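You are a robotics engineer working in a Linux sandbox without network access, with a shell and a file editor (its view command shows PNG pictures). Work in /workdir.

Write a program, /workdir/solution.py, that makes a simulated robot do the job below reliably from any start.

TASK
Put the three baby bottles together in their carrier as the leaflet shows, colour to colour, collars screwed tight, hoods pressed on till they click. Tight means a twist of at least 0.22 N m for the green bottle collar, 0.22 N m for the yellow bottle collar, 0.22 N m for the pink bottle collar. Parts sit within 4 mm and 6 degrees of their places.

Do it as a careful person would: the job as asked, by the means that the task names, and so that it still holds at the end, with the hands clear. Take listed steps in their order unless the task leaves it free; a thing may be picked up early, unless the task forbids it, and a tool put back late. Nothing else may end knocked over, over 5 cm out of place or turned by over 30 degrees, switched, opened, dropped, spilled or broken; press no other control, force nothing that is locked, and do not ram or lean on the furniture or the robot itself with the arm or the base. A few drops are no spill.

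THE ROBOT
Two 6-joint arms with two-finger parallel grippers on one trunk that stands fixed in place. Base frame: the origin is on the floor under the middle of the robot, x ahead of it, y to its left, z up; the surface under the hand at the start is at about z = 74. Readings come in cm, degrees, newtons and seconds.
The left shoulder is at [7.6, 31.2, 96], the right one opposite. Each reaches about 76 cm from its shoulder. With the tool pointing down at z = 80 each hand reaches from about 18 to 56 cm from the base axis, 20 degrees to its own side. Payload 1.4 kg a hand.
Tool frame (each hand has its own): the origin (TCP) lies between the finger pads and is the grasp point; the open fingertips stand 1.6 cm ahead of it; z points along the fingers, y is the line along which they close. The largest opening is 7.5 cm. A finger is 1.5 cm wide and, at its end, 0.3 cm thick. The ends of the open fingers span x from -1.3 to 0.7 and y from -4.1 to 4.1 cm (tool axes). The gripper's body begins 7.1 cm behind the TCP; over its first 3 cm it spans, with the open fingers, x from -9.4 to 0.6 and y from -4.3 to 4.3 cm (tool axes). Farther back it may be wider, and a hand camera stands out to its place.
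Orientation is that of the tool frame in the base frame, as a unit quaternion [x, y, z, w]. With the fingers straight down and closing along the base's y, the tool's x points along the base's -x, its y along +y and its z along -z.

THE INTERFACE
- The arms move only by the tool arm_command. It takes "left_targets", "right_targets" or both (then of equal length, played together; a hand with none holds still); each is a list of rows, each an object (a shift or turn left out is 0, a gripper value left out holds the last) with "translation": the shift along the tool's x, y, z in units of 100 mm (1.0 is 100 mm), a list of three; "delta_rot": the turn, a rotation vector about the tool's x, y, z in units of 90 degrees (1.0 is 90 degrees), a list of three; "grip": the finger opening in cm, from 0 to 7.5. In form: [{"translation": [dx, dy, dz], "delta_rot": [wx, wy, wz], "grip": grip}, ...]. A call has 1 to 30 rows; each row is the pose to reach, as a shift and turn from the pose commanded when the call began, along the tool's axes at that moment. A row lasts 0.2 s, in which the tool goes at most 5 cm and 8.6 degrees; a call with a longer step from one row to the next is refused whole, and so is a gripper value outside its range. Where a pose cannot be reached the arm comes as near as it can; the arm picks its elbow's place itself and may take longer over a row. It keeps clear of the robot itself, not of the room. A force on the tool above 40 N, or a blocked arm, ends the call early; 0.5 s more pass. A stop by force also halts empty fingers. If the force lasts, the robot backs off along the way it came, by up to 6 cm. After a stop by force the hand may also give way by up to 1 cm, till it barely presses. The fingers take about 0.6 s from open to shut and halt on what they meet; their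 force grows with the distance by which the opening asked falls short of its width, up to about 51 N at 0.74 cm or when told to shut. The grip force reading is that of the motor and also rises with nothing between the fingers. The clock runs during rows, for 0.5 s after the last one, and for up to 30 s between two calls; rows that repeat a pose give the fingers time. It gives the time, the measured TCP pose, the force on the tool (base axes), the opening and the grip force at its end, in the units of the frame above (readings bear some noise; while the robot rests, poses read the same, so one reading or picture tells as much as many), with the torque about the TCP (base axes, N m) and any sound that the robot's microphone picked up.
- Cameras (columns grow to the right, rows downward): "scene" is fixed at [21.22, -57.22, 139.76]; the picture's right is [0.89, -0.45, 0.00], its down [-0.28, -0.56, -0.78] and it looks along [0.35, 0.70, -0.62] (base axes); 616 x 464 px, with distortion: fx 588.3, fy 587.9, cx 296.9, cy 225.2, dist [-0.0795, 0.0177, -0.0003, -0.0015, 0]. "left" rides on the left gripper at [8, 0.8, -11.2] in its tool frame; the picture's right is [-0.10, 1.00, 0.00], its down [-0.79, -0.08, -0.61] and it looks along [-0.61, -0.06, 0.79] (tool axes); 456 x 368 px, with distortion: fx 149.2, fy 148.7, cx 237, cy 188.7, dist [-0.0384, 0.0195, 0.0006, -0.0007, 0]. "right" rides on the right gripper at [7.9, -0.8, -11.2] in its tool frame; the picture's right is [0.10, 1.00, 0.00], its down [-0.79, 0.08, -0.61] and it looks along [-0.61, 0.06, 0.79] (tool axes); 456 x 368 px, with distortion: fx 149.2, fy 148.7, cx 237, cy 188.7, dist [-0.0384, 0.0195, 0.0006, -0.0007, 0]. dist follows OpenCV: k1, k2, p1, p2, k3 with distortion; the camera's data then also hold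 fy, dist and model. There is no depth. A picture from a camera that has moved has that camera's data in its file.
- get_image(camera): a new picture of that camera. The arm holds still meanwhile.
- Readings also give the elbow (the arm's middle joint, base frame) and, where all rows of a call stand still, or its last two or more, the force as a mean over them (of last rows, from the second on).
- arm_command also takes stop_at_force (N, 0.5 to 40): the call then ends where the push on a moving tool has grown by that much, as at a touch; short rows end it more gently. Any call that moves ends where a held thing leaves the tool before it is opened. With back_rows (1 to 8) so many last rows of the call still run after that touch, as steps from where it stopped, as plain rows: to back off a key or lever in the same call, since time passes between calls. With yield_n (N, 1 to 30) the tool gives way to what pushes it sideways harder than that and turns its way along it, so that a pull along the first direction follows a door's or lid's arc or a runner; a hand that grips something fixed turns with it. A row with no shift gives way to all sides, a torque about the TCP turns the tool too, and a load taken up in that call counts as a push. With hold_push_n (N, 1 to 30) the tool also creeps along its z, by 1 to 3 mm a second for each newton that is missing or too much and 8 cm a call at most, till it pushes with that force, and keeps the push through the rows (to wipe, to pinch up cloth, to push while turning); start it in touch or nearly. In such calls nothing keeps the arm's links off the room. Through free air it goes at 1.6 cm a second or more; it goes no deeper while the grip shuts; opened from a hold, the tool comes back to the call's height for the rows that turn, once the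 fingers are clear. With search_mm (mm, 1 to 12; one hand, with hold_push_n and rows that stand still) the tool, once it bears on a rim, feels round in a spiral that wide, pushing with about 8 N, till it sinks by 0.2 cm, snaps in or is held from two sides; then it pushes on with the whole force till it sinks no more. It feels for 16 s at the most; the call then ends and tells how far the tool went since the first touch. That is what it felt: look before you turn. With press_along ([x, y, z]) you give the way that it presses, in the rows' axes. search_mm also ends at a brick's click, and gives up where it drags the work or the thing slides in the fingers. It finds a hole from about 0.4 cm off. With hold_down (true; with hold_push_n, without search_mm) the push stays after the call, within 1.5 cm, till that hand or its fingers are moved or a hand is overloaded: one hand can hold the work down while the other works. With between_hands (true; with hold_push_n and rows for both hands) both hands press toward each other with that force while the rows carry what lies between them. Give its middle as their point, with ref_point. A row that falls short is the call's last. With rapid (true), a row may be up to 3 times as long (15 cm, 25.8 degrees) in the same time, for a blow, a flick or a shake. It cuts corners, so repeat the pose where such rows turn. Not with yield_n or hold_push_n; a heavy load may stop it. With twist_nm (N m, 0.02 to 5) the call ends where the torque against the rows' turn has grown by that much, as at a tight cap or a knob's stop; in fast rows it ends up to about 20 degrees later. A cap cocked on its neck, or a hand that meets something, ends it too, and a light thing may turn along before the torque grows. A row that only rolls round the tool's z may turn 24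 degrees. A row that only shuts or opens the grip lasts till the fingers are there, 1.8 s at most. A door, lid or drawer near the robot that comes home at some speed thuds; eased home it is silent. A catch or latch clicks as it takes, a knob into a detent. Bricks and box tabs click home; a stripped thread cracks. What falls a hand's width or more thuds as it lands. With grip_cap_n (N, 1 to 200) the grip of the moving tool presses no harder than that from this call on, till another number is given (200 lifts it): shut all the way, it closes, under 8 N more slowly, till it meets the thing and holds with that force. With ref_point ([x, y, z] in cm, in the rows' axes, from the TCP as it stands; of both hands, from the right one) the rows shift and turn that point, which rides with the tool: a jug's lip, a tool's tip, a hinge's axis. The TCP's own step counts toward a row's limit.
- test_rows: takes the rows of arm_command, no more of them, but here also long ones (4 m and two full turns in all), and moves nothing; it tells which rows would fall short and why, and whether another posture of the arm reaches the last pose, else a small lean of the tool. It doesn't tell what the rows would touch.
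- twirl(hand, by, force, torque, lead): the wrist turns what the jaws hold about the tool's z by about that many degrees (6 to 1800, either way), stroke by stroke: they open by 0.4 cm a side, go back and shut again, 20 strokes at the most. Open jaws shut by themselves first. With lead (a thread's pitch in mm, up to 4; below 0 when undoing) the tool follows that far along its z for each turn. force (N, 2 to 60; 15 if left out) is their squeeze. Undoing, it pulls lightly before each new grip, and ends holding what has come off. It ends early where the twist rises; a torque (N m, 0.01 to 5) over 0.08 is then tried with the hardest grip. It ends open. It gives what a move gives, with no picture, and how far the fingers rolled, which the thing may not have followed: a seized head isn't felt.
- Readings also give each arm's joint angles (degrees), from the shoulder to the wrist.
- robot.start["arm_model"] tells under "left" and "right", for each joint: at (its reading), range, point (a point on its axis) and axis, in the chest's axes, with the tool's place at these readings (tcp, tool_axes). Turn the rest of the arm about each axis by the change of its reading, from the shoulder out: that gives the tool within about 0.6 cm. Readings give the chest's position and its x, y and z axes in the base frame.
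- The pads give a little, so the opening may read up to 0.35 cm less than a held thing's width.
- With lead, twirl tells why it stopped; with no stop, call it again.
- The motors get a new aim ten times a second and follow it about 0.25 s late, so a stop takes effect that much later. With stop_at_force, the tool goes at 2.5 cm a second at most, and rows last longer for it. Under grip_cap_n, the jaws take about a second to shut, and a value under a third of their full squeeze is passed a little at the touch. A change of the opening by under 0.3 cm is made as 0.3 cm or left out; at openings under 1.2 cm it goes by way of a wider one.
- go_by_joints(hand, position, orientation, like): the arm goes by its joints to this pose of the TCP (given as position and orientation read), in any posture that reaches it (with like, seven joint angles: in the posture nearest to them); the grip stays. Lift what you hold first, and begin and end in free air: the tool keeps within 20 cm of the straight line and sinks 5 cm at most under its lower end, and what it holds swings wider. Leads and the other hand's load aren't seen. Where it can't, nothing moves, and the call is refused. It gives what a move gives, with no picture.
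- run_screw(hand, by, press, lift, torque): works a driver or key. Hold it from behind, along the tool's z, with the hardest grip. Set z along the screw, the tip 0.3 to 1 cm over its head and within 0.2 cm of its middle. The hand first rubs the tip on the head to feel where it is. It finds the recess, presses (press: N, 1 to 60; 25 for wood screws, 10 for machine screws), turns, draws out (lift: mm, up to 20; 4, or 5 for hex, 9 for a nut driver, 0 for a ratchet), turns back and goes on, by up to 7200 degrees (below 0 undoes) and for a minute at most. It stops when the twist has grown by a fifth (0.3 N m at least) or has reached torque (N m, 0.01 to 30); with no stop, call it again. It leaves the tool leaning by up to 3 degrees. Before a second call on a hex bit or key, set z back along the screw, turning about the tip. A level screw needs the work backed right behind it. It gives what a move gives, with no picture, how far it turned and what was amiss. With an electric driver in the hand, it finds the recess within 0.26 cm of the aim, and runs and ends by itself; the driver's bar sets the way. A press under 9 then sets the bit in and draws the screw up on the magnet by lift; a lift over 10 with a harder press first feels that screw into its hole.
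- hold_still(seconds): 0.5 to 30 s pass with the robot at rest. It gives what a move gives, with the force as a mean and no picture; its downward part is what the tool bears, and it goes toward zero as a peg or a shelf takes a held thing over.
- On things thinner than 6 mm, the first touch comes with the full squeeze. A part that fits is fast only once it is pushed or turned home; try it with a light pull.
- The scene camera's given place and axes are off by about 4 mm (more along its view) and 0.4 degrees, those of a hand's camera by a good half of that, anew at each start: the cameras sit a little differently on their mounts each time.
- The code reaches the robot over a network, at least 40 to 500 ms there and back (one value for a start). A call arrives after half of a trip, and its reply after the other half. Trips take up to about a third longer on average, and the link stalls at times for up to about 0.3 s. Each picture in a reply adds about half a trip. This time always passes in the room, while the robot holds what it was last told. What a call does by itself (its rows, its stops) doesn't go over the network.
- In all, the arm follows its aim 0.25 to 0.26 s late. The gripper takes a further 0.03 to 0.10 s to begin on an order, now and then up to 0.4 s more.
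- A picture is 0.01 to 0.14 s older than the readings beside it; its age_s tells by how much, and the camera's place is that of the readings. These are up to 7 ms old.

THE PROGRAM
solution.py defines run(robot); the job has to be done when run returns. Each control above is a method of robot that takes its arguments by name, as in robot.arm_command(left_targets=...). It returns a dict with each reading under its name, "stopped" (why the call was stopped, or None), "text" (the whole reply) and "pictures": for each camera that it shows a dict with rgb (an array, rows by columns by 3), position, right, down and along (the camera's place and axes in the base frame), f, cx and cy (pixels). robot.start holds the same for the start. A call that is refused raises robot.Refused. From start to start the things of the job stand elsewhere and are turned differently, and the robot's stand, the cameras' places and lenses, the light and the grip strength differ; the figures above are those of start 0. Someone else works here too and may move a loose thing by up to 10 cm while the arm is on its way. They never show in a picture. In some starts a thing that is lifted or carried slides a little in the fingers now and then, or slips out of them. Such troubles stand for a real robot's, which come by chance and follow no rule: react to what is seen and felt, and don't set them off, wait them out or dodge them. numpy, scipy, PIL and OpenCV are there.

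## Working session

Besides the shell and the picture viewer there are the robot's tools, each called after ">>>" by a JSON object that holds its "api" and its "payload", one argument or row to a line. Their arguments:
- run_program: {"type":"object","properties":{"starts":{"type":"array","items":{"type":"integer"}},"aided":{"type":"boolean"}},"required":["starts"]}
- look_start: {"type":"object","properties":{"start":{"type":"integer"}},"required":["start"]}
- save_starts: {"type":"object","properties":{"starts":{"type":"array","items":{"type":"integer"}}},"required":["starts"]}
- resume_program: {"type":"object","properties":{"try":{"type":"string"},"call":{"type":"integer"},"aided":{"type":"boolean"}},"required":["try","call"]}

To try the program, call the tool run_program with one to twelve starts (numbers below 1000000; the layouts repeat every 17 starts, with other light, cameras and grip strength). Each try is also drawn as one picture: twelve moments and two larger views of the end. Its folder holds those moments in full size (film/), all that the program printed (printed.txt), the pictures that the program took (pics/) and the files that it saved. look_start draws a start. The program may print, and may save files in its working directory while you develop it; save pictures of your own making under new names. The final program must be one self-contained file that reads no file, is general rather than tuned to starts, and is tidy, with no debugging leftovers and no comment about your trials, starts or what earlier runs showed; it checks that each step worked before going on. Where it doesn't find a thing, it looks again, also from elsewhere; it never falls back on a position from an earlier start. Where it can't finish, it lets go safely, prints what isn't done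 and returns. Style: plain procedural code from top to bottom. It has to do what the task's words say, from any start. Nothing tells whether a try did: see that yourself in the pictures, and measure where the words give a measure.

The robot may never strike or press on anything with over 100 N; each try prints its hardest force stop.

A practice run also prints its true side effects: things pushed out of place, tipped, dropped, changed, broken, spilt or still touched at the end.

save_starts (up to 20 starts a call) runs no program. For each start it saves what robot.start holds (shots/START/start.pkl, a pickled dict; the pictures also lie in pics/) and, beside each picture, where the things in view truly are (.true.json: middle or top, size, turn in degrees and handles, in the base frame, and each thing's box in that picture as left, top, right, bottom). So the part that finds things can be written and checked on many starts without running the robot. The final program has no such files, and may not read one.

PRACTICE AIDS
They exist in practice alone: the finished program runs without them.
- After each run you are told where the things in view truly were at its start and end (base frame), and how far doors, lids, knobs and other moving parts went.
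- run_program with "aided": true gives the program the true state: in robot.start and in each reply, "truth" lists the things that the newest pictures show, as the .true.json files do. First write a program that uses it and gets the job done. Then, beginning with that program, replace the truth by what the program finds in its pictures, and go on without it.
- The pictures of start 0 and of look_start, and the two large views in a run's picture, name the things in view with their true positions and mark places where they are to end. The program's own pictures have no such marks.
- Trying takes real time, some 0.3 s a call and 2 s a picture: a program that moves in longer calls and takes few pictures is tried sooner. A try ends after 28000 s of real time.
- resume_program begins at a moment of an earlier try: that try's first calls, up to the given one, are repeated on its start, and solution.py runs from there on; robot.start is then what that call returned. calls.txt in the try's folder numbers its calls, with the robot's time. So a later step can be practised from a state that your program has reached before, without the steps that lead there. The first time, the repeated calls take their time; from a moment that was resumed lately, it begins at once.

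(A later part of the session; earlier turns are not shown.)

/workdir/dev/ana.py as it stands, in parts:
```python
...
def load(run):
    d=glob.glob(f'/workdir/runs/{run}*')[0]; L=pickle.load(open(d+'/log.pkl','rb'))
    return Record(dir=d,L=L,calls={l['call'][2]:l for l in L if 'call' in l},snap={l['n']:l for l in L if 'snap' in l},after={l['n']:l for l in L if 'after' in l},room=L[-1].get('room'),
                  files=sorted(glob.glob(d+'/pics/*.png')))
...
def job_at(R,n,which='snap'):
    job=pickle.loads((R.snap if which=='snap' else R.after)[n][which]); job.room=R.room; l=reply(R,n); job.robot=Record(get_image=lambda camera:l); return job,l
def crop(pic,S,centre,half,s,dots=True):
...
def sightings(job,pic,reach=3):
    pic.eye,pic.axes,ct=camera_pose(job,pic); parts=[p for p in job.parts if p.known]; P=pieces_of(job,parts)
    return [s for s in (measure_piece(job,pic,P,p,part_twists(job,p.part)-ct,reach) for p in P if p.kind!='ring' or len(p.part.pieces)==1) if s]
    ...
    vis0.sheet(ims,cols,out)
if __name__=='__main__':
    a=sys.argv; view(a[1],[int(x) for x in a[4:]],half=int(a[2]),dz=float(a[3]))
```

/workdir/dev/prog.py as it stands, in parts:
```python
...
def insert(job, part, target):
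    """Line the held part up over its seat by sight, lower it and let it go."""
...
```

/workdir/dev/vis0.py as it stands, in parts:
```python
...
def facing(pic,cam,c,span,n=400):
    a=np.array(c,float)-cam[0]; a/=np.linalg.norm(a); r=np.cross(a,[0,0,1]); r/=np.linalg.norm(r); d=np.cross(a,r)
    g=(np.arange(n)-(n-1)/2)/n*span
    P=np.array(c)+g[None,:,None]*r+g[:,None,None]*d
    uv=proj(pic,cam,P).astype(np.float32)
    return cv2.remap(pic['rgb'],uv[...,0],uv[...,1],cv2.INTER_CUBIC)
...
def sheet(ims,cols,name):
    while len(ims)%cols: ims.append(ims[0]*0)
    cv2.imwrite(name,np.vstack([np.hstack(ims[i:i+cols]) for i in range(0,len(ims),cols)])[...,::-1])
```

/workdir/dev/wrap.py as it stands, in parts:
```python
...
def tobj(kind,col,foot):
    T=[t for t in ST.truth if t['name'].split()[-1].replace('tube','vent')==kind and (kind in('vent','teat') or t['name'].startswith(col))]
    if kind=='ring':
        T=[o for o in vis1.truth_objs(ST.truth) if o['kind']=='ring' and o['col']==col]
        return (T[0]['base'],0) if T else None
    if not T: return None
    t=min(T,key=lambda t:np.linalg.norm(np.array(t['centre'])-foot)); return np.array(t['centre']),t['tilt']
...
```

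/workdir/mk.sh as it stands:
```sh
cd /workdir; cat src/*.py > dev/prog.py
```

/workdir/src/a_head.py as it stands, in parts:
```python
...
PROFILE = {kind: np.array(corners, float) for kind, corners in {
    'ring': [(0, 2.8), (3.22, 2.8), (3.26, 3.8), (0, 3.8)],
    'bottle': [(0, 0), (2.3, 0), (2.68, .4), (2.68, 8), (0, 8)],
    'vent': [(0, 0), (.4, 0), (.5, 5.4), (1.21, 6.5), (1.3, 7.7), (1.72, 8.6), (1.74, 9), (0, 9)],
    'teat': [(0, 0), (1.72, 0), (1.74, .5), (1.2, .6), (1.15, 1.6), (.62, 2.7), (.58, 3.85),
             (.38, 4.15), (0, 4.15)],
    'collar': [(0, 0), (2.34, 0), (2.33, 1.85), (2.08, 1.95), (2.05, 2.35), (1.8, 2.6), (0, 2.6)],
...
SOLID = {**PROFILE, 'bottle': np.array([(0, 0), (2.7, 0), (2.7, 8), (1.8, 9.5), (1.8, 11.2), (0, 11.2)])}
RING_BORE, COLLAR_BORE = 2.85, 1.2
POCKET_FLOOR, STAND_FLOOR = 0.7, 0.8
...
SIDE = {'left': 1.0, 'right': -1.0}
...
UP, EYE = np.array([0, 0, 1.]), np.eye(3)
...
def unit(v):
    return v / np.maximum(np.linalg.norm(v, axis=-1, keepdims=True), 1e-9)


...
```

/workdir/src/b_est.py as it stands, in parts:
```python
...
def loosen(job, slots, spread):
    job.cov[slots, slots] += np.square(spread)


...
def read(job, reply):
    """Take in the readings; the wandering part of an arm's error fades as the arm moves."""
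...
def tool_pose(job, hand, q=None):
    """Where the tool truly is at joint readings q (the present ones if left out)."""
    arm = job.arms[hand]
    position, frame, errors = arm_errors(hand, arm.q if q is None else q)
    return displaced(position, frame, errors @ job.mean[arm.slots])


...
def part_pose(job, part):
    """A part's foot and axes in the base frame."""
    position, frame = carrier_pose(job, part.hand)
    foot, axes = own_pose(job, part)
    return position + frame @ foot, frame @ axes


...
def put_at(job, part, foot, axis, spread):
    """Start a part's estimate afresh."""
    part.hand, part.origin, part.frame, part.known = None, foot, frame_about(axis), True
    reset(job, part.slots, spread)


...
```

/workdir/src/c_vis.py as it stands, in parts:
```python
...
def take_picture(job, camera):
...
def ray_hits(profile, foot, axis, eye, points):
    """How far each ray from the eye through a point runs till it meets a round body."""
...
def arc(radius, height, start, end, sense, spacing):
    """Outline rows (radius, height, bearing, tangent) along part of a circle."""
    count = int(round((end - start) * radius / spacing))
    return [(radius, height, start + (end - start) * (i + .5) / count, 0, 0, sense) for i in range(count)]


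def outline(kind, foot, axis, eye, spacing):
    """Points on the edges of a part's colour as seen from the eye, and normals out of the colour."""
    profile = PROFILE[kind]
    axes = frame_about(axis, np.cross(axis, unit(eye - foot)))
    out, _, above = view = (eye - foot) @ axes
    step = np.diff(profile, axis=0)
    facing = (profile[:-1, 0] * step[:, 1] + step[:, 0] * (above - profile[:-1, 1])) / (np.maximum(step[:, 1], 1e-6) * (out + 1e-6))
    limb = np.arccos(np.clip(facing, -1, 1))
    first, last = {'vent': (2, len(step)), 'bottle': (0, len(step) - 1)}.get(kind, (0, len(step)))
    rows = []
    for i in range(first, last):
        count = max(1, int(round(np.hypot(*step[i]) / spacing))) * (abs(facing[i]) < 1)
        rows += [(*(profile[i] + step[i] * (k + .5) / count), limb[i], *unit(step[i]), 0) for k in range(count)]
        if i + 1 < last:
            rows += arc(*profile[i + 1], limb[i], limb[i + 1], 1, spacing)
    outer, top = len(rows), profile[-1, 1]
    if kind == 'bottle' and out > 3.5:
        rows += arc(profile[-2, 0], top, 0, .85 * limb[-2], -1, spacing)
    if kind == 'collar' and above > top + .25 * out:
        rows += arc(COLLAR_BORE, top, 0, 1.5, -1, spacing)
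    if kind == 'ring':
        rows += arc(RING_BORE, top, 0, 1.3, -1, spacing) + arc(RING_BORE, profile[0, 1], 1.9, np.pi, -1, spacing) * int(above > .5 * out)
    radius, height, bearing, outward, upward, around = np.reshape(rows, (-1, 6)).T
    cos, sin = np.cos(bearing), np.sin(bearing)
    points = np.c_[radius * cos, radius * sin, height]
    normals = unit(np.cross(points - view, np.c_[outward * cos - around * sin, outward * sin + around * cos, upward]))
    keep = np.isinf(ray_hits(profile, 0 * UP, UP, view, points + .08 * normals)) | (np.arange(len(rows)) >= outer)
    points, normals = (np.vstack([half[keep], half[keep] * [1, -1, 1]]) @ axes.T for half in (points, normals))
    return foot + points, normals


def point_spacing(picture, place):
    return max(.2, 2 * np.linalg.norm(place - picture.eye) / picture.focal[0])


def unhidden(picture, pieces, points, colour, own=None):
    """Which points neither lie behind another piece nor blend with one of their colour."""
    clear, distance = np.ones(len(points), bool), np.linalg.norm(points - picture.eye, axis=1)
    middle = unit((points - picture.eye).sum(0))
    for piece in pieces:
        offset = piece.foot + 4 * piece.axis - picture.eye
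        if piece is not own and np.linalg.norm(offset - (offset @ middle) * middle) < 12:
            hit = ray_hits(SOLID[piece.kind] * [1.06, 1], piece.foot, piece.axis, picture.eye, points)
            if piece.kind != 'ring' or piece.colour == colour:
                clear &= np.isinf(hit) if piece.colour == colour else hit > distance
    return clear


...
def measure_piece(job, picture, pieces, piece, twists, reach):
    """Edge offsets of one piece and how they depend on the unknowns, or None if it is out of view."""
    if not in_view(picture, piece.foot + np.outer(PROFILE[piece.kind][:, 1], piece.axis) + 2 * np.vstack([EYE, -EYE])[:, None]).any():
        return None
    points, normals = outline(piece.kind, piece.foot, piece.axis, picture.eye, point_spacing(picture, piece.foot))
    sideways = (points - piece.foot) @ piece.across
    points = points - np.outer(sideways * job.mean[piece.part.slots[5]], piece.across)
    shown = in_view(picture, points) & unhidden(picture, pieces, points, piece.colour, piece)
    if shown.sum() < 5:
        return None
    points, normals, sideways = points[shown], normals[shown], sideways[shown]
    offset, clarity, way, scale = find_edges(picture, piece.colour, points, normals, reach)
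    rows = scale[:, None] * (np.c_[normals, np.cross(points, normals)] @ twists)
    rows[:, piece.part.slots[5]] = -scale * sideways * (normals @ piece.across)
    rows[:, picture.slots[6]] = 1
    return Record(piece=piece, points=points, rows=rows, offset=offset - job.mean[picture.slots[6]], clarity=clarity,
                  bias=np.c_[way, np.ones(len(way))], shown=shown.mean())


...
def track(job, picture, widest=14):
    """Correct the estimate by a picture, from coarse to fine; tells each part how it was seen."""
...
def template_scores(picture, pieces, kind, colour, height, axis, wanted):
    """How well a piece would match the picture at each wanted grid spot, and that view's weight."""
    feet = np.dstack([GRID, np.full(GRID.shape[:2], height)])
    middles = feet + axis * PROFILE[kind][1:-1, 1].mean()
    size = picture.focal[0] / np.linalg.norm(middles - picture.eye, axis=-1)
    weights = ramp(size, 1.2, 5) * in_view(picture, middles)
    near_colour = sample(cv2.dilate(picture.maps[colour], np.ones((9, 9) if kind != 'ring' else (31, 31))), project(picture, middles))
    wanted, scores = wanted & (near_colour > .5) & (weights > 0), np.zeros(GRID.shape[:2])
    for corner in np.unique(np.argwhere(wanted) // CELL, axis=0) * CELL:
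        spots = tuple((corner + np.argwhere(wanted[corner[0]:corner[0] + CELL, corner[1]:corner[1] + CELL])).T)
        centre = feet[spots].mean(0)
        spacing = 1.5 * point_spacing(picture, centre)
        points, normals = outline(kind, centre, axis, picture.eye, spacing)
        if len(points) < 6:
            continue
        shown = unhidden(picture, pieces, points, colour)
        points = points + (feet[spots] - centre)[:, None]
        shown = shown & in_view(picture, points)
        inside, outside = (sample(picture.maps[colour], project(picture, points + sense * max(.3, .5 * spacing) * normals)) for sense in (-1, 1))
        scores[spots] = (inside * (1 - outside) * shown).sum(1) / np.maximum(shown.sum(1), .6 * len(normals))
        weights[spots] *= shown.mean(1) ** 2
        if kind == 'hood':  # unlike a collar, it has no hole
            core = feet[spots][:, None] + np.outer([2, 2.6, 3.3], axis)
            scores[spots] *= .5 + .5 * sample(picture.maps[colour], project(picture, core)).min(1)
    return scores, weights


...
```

>>> {"api": "run_program", "payload": {
  "starts": [7],
  "aided": true
}}

```text
start 7: the program crashed; ended at 96 s after 44 calls; force stops 0; side effects: dc teat0 is still touched; picture: runs/034_start7/film.png
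truly, at the start (base frame, cm): bottle carrier middle [53.0, 10.0, 75.9], turned -90.0 degrees; green sleeved bottle middle [38.1, 32.1, 79.6], turned -151.0 degrees; vent tube middle [49.5, 38.5, 79.3], turned -107.0 degrees; teat middle [34.8, 19.1, 76.1], turned -100.0 degrees; yellow sleeved bottle middle [46.5, 53.3, 79.6], turned 154.0 degrees; vent tube middle [55.7, 36.6, 79.3], turned -107.0 degrees; teat middle [67.4, -17.8, 76.1], turned -175.0 degrees; pink sleeved bottle middle [62.7, 23.7, 79.6], turned -89.0 degrees; vent tube middle [62.0, 34.7, 79.3], turned -107.0 degrees; teat middle [63.6, 10.5, 76.1], turned 88.0 degrees; green bottle collar middle [38.2, 5.0, 75.3], turned 7.0 degrees; green bottle hood middle [62.7, 3.1, 76.0], turned -113.0 degrees; yellow bottle collar middle [42.1, -11.0, 75.3], turned -4.0 degrees; yellow bottle hood middle [50.7, -19.9, 76.0], turned 115.0 degrees; pink bottle collar middle [57.1, -9.3, 75.3], turned 73.0 degrees; pink bottle hood middle [40.0, -3.6, 76.0], turned -45.0 degrees
truly, at the end (base frame, cm): bottle carrier middle [53.0, 10.0, 75.9], turned -90.0 degrees; green sleeved bottle middle [38.1, 32.1, 79.6], turned -151.0 degrees; vent tube middle [49.5, 38.5, 79.3], turned -107.0 degrees; teat middle [42.2, 11.2, 91.8], turned -62.0 degrees; yellow sleeved bottle middle [46.5, 53.3, 79.6], turned 154.0 degrees; vent tube middle [55.7, 36.6, 79.3], turned -107.0 degrees; teat middle [67.4, -17.8, 76.1], turned -175.0 degrees; pink sleeved bottle middle [62.7, 23.7, 79.6], turned -89.0 degrees; vent tube middle [62.0, 34.7, 79.3], turned -107.0 degrees; teat middle [63.6, 10.5, 76.1], turned 88.0 degrees; green bottle collar middle [38.2, 5.0, 75.3], turned 7.0 degrees; green bottle hood middle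 [62.7, 3.1, 76.0], turned -113.0 degrees; yellow bottle collar middle [42.1, -11.0, 75.3], turned -4.0 degrees; yellow bottle hood middle [50.7, -19.9, 76.0], turned 115.0 degrees; pink bottle collar middle [57.1, -9.3, 75.3], turned 73.0 degrees; pink bottle hood middle [40.0, -3.6, 76.0], turned -45.0 degrees
Traceback (most recent call last):
  File "solution.py", line 18, in run
    prog.travel(job,'right',cam-F@[8,0,-11.2],F); prog.look(job,'right')
    ~~~~~~~~~~~^^^^^^^^^^^^^^^^^^^^^^^^^^^^^^^^^
  File "/workdir/dev/wrap.py", line 47, in g
    try: r=f(job,*a,**k)
           ~^^^^^^^^^^^^
  File "/workdir/dev/prog.py", line 846, in travel
    move_joints(job, hand, q, opening=opening)
    ~~~~~~~~~~~^^^^^^^^^^^^^^^^^^^^^^^^^^^^^^^
  File "/workdir/dev/prog.py", line 739, in move_joints
    command(job, hand, [goal + arm.lead], **options)
    ~~~~~~~^^^^^^^^^^^^^^^^^^^^^^^^^^^^^^^^^^^^^^^^^
  File "/workdir/dev/wrap.py", line 47, in g
    try: r=f(job,*a,**k)
           ~^^^^^^^^^^^^
  File "/workdir/dev/prog.py", line 733, in command
    raise RuntimeError(f'the {hand} arm was stopped: {job.reply["stopped"] or "out of reach"}')
RuntimeError: the right arm was stopped: out of reach
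```

```bash
cd /workdir; tail -12 runs/034_start7/trace.txt | cut -c1-420; ls runs/034_start7/pics/*.png | tail -4; python dev/ana.py 034 24 -1 $(ls runs/034_start7/pics/*.png | tail -4 | sed 's/.*pics.0*//;s/_.*//')
```

```text
18   look right 
20   look right 
20 SURVEY [('rg', 0.59), ('ry', 0.44), ('rp', 0.75), ('bg', 0.54), ('by', 0.81), ('bp', 0.73), ('vb', 0.69), ('vb', 0.71), ('vb', 0.71), ('tw', 0.7), ('tw', 0.75), ('tw', 0.81), ('cg', 0.73), ('cy', 0.7), ('cp', 0.69), ('hg', 0.67), ('hy', 0.77), ('hp', 0.81)]
24   look left teat 1.0/0.83 tilt 0.0/0 e[0.83 0.11 0.04] stray cy:0.4
29   look left teat 1.0/0.63 tilt 0.0/0 e[0.84 0.12 0.04] stray cy:0.3
34   look left teat* 0.6/0.64 tilt 0.8/0 e[0.9  0.15 0.15]
34  picked 2.05
36   look left teat* 0.6/0.21 tilt 2.6/0 e[ 0.99  0.02 -0.26] stray tw:0.2
37   look scene teat* 0.0/0.00 tilt 2.6/0 e[ 0.99  0.01 -0.26]
40   look right teat* 0.7/0.10 tilt 4.0/1 e[ 0.69 -0.17 -0.52] stray tw:0.1
43   look right teat* 0.3/0.00 tilt 7.4/6 e[ 0.55 -0.44 -0.48] stray hg:0.4
44 TEXT ['right hand out of reach, approached as far as the arm can: row 1 (row 1: the arm would meet the other arm; short by 0.5 cm and 2.0 degrees)', "right joints allow a turn about the tool's z of: [0.0, 0.0]"]
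runs/034_start7/pics/046_left.png
runs/034_start7/pics/047_scene.png
runs/034_start7/pics/051_right.png
runs/034_start7/pics/055_right.pngTraceback (most recent call last):
  File "/workdir/dev/ana.py", line 36, in <module>
    a=sys.argv; view(a[1],[int(x) for x in a[4:]],half=int(a[2]),dz=float(a[3]))
                ~~~~^^^^^^^^^^^^^^^^^^^^^^^^^^^^^^^^^^^^^^^^^^^^^^^^^^^^^^^^^^^^
  File "/workdir/dev/ana.py", line 31, in view
    job,l=job_at(R,n,'after'); pic=take_picture(job,l['call'][1]['camera']); S=sightings(job,pic)
          ~~~~~~^^^^^^^^^^^^^
  File "/workdir/dev/ana.py", line 15, in job_at
    job=pickle.loads((R.snap if which=='snap' else R.after)[n][which]); job.room=R.room; l=reply(R,n); job.robot=Record(get_image=lambda camera:l); return job,l
                     ~~~~~~~~~~~~~~~~~~~~~~~~~~~~~~~~~~~~~~^^^
KeyError: 46
```

View /workdir/view/a.png

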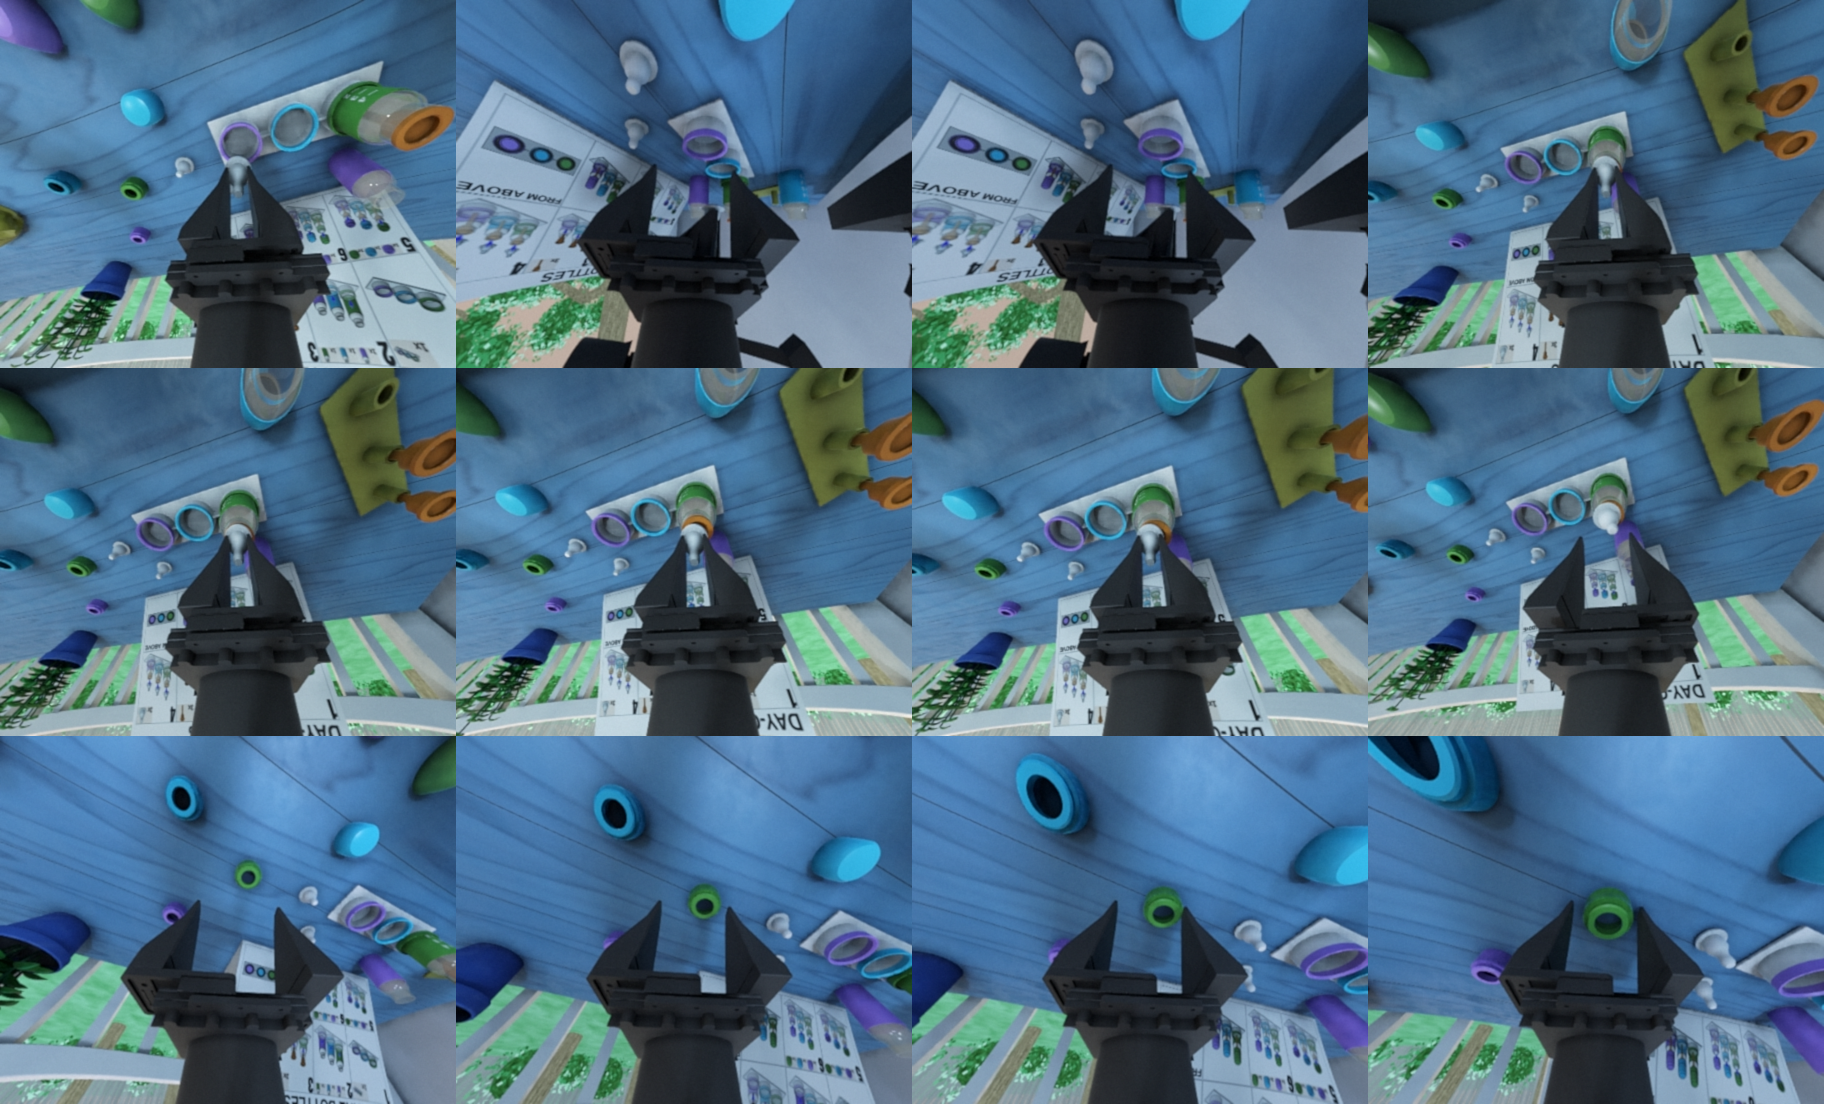

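```bash
cd /workdir; python - <<'E'
import sys; sys.path.insert(0,'/workdir/dev')
from ana import *
R=load('034'); ims=[]
for n,h in ((29,26),(34,26),(37,26),(40,36),(43,36)):
    job,l=job_at(R,n,'after'); pic=take_picture(job,l['call'][1]['camera'])
    c=tool_pose(job,'left')[0]+[0,0,-.5]
    ims.append(crop(pic,[],c,h,180/h,False))
vis0.sheet(ims,5,'view/a.png')
E
```

```text
(no output)
```

View /workdir/view/a.png

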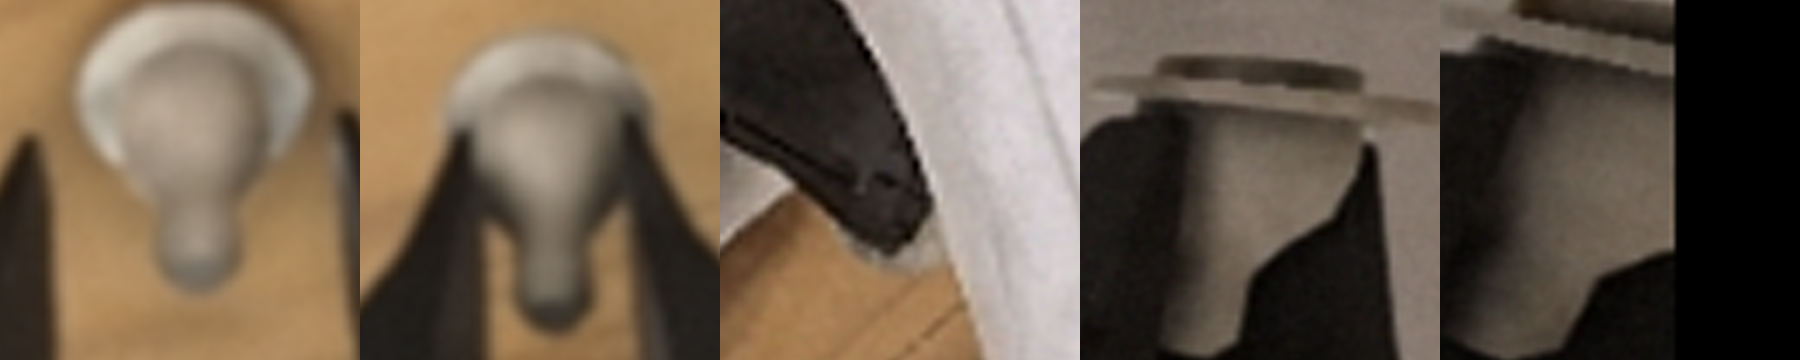

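```bash
cd /workdir; python - <<'E'
def sub(f,a,b,n=1):
    s=open(f).read(); assert s.count(a)>=1,(f,a); open(f,'w').write(s.replace(a,b) if n==0 else s.replace(a,b,n))
sub('src/a_head.py',"""    'teat': [(0, 0), (1.72, 0), (1.74, .5), (1.2, .6), (1.15, 1.6), (.62, 2.7), (.58, 3.85),
             (.38, 4.15), (0, 4.15)],""","""    'teat': [(0, 0), (1.05, 0), (1.06, .38), (1.74, .4), (1.74, .62), (1.18, .64), (1.15, 1.55), (.58, 2.7),
             (.55, 3.85), (.38, 4.15), (0, 4.15)],""")
sub('src/a_head.py',"RING_BORE, COLLAR_BORE = 2.85, 1.2","BORE = {'ring': 2.85, 'bottle': 2.5, 'collar': 1.2}")
s=open('src/c_vis.py').read()
i=s.index("    first, last = {'vent'"); j=s.index("def point_spacing")
s=s[:i]+'''    first, last = {'vent': (2, len(step)), 'bottle': (0, len(step) - 1)}.get(kind, (0, len(step)))
    rows = []
    for i in range(first, last):
        count = max(1, int(round(np.hypot(*step[i]) / spacing))) * (abs(facing[i]) < 1)
        rows += [(*(profile[i] + step[i] * (k + .5) / count), limb[i], *unit(step[i]), 0) for k in range(count)]
        if i + 1 < last:
            rows += arc(*profile[i + 1], limb[i], limb[i + 1], 1, spacing)
    outer, top = len(rows), profile[-1, 1]
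    if kind == 'bottle' and out > 3.5:
        rows += arc(BORE[kind], top, 0, .85 * limb[-2], -1, spacing)
    if kind == 'collar' and above > top + .25 * out:
        rows += arc(BORE[kind], top, 0, 1.5, -1, spacing)
    if kind == 'ring':
        rows += arc(BORE[kind], top, 0, 1.3, -1, spacing) + arc(BORE[kind], profile[0, 1], 1.9, np.pi, -1, spacing) * int(above > .5 * out)
    radius, height, bearing, outward, upward, around = np.reshape(rows, (-1, 6)).T
    cos, sin = np.cos(bearing), np.sin(bearing)
    points = np.c_[radius * cos, radius * sin, height]
    normals = unit(np.cross(points - view, np.c_[outward * cos - around * sin, outward * sin + around * cos, upward]))
    inner = np.arange(len(rows)) >= outer
    keep = np.isinf(ray_hits(profile, 0 * UP, UP, view, points + .08 * normals)) | inner
    points, normals = (np.vstack([half[keep], half[keep] * [1, -1, 1]]) @ axes.T for half in (points, normals))
    return foot + points, normals, np.tile(inner[keep], 2)


'''+s[j:]
s=s.replace('"""Points on the edges of a part\'s colour as seen from the eye, and normals out of the colour."""','"""Points on the edges of a part\'s colour as seen from the eye, their normals out of the colour,\n    and which of them lie on the rim of its bore."""')
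s=s.replace("def unhidden(picture, pieces, points, colour, own=None):","def unhidden(picture, pieces, points, inner, colour, own=None):")
s=s.replace("clear &= np.isinf(hit) if piece.colour == colour else hit > distance","clear &= hit > np.where((piece.colour == colour) & ~inner, 999, distance)")
s=s.replace("points, normals = outline(piece.kind","points, normals, inner = outline(piece.kind").replace("unhidden(picture, pieces, points, piece.colour, piece)","unhidden(picture, pieces, points, inner & (piece.kind != 'ring'), piece.colour, piece)")
s=s.replace("points, normals = outline(kind, centre","points, normals, inner = outline(kind, centre").replace("unhidden(picture, pieces, points, colour)","unhidden(picture, pieces, points, inner, colour)")
s=s.replace("points, normals, sideways = points[shown], normals[shown], sideways[shown]","points, normals, sideways = points[shown], normals[shown], sideways[shown]")
s=s.replace("return Record(piece=piece, points=points, rows=rows,","return Record(piece=piece, points=points, normals=normals, scale=scale, inner=inner[shown], rows=rows,")
open('src/c_vis.py','w').write(s)
E
sh mk.sh; cat > dev/prof2.py <<'E'
"""fit the profiles to logged pictures with truth"""
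import sys; sys.path.insert(0,'/workdir/dev')
from ana import *
import wrap
HALF=wrap.HALF
def cases(run,every=1):
    R=load(run)
    for n in sorted(R.after)[::every]:
        job,l=job_at(R,n,'after'); wrap.ST.truth=l['truth']; cam=l['call'][1]['camera']
        E=[]
        for p in job.parts:
            if not p.known: continue
            f,a=part_pose(job,p); t=wrap.tobj(p.kind,p.colour,f+HALF[p.kind]*a[:,2])
            if t is not None and not p.hand and t[1]==0 and np.linalg.norm(t[0]-f-HALF[p.kind]*UP)<2: E.append((p,t[0]-HALF[p.kind]*UP,f))
        if len(E)<5: continue
        shift=np.median([t-f for p,t,f in E],0)
        for h in SIDE: job.mean[job.arms[h].slots[16:19]]+=shift
        pic=take_picture(job,cam)
        if cam=='scene': job.mean[pic.slots[:3]]+=shift@pic.given[1]
        job.cov*=0; loosen(job,pic.slots,[.4]*3+[1]*3+[.3])
        for p in job.parts:
            if not p.hand: p.skip=True
        for p,t,f in E:
            z=min([74,74.7,74.8,77.4,86.0,85.3,84.8,87,86.9],key=lambda z:abs(z-t[2])); put_at(job,p,np.r_[t[:2],z],UP,[.035,.035,.01,.05,.05,0]); p.skip=False
        job.parts=[p for p in job.parts if not getattr(p,'skip',False)]
        yield job,pic,n
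def fit(runs,iters=2):
    keys=[(k,i,c) for k in PROFILE for i in range(1,len(PROFILE[k])-1) for c in (0,1)]+[(k,'b',0) for k in BORE]; ix={k:i for i,k in enumerate(keys)}
    for it in range(iters):
        H=np.zeros((len(keys),)*2); g=np.zeros(len(keys)); st={}
        for run in runs:
            for job,pic,n in cases(run):
                track(job,pic,4); job.cov*=0; loosen(job,pic.slots,[.4]*3+[1]*3+[.15]); job.mean[pic.slots[6]]*=0
                for p in job.parts: loosen(job,p.slots[:2],[.03,.03])
                S=[s for s in sightings(job,pic,2) if not s.piece.part.hand]
                if not S: continue
                rows=[];y=[];w=[]
                for s in S:
                    k=s.piece.kind; P=PROFILE[k]; loc=s.points-s.piece.foot; z=loc@s.piece.axis; rad=loc-np.outer(z,s.piece.axis); r=np.linalg.norm(rad,axis=1)
                    nr=(s.normals*unit(rad)).sum(1)*s.scale; nz=s.normals@s.piece.axis*s.scale; A=np.zeros((len(r),len(keys)))
                    for m in range(len(r)):
                        if s.inner[m]:
                            A[m,ix[k,'b',0]]=nr[m]; A[m,ix[k,len(P)-2 if z[m]>P[-1,1]-.1 else 1,1]]=nz[m]; continue
                        d=np.diff(P[1:-1],axis=0); t=np.clip((((r[m],z[m])-P[1:-2])*d).sum(1)/(d*d).sum(1),0,1); i=np.linalg.norm(P[1:-2]+t[:,None]*d-(r[m],z[m]),axis=1).argmin()
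                        for jj,ww in((i+1,1-t[i]),(i+2,t[i])): A[m,ix[k,jj,0]]+=ww*nr[m]; A[m,ix[k,jj,1]]+=ww*nz[m]
                    rows.append(np.c_[A,s.rows]); y.append(s.offset); w.append(s.clarity/(1+(s.offset/.6)**2)/.25/max(1,len(r)/30))
                    if s.clarity.sum()>5: st.setdefault((k,s.piece.colour,'near' if s.scale.mean()>7 else 'far'),[]).append((np.average(s.offset,weights=s.clarity+1e-6),np.average(abs(s.offset),weights=s.clarity+1e-6),s.clarity.mean()))
                A=np.vstack(rows); y=np.concatenate(y); w=np.concatenate(w); K=len(keys); used=np.flatnonzero(np.diag(job.cov)>0)
                B=A[:,K:][:,used]; A=A[:,:K]; N=np.linalg.inv(B.T@(B*w[:,None])+np.diag(1/np.diag(job.cov)[used])); AB=A.T@(B*w[:,None])
                H+=A.T@(A*w[:,None])-AB@N@AB.T; g+=A.T@(w*y)-AB@N@(B.T@(w*y))
        H/=10; g/=10
        pri=np.array([1e6 if (c==1 and (PROFILE[k][i,1]==0)) else 1/.08**2 for k,i,c in keys]); d=np.linalg.solve(H+np.diag(pri),g)
        for (k,i,c),x in zip(keys,d):
            if i=='b': BORE[k]+=x
            else: PROFILE[k][i,c]+=x
        for k,P in PROFILE.items():
            P[1:-1,1]=np.maximum.accumulate(P[1:-1,1]+1e-3*np.arange(len(P)-2)*0); P[0,1]=P[1,1]; P[-1,1]=P[-2,1]
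        print('iter',it,{k:round(v,2) for k,v in BORE.items()})
    for k,P in PROFILE.items(): print(k,[tuple(x) for x in P.round(2).tolist()])
    for k in sorted(st): a=np.array(st[k]); print(k,len(a),'bias %.2f sd %.2f abs %.2f clar %.2f'%(a[:,0].mean(),a[:,0].std(),a[:,1].mean(),a[:,2].mean()))
if __name__=='__main__': fit(sys.argv[1:])
E
cd /tmp && time python /workdir/dev/prof2.py 033 034
```

```text
iter 0 {'ring': np.float64(2.86), 'bottle': np.float64(2.5), 'collar': np.float64(1.19)}
iter 1 {'ring': np.float64(2.86), 'bottle': np.float64(2.51), 'collar': np.float64(1.2)}
ring [(0.0, 2.83), (3.2, 2.83), (3.25, 3.84), (0.0, 3.84)]
bottle [(0.0, 0.01), (2.31, 0.01), (2.65, 0.67), (2.7, 7.88), (0.0, 7.88)]
vent [(0.0, 0.0), (0.4, 0.0), (0.5, 5.4), (1.21, 6.57), (1.3, 7.77), (1.7, 8.61), (1.74, 9.03), (0.0, 9.03)]
teat [(0.0, -0.01), (1.09, -0.01), (1.06, 0.38), (1.73, 0.47), (1.74, 0.73), (1.21, 0.73), (1.24, 1.62), (0.67, 2.75), (0.56, 3.9), (0.38, 4.22), (0.0, 4.22)]
collar [(0.0, -0.03), (2.33, -0.03), (2.32, 1.9), (2.07, 1.95), (2.05, 2.42), (1.8, 2.71), (0.0, 2.71)]
hood [(0.0, -0.05), (2.23, -0.05), (2.23, 1.86), (2.06, 3.38), (1.83, 3.81), (0.0, 3.81)]
('bottle', 'green', 'far') 19 bias -0.19 sd 0.10 abs 0.32 clar 0.76
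('bottle', 'green', 'near') 32 bias -0.31 sd 0.24 abs 0.43 clar 0.82
('bottle', 'pink', 'far') 35 bias -0.21 sd 0.32 abs 0.42 clar 0.89
('bottle', 'pink', 'near') 46 bias -0.46 sd 0.30 abs 0.68 clar 0.94
('bottle', 'yellow', 'far') 20 bias -0.11 sd 0.21 abs 0.37 clar 0.78
('bottle', 'yellow', 'near') 39 bias -0.54 sd 0.35 abs 0.66 clar 0.79
('collar', 'green', 'far') 17 bias -0.38 sd 0.19 abs 0.47 clar 0.93
('collar', 'green', 'near') 20 bias -0.30 sd 0.26 abs 0.42 clar 0.99
('collar', 'pink', 'far') 90 bias -0.16 sd 0.22 abs 0.45 clar 0.88
('collar', 'pink', 'near') 2 bias -0.14 sd 0.09 abs 0.27 clar 0.88
('collar', 'yellow', 'far') 30 bias -0.22 sd 0.48 abs 0.48 clar 0.90
('collar', 'yellow', 'near') 63 bias 0.00 sd 0.32 abs 0.39 clar 0.96
('hood', 'green', 'far') 55 bias -0.43 sd 0.13 abs 0.46 clar 0.84
('hood', 'green', 'near') 7 bias -0.39 sd 0.21 abs 0.43 clar 0.74
('hood', 'pink', 'far') 25 bias -0.08 sd 0.22 abs 0.36 clar 0.99
('hood', 'pink', 'near') 63 bias 0.21 sd 0.12 abs 0.30 clar 0.98
('hood', 'yellow', 'far') 85 bias -0.22 sd 0.27 abs 0.35 clar 0.95
('hood', 'yellow', 'near') 12 bias -0.44 sd 0.15 abs 0.49 clar 0.83
('ring', 'green', 'far') 25 bias -0.22 sd 0.21 abs 0.58 clar 0.94
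('ring', 'green', 'near') 39 bias -0.10 sd 0.17 abs 0.34 clar 0.97
('ring', 'pink', 'far') 20 bias -0.07 sd 0.17 abs 0.65 clar 0.99
('ring', 'pink', 'near') 13 bias 0.02 sd 0.13 abs 0.36 clar 0.94
('ring', 'yellow', 'far') 10 bias -0.50 sd 0.16 abs 0.72 clar 0.82
('ring', 'yellow', 'near') 40 bias -0.53 sd 0.37 abs 0.70 clar 0.91
('teat', 'white', 'far') 163 bias 0.08 sd 0.20 abs 0.31 clar 0.96
('teat', 'white', 'near') 34 bias -0.13 sd 0.14 abs 0.31 clar 0.98
('vent', 'blue', 'far') 77 bias -0.18 sd 0.20 abs 0.34 clar 0.99
('vent', 'blue', 'near') 105 bias -0.12 sd 0.29 abs 0.35 clar 0.99
real	0m34.030s
user	1m6.947s
sys	0m0.383s
```

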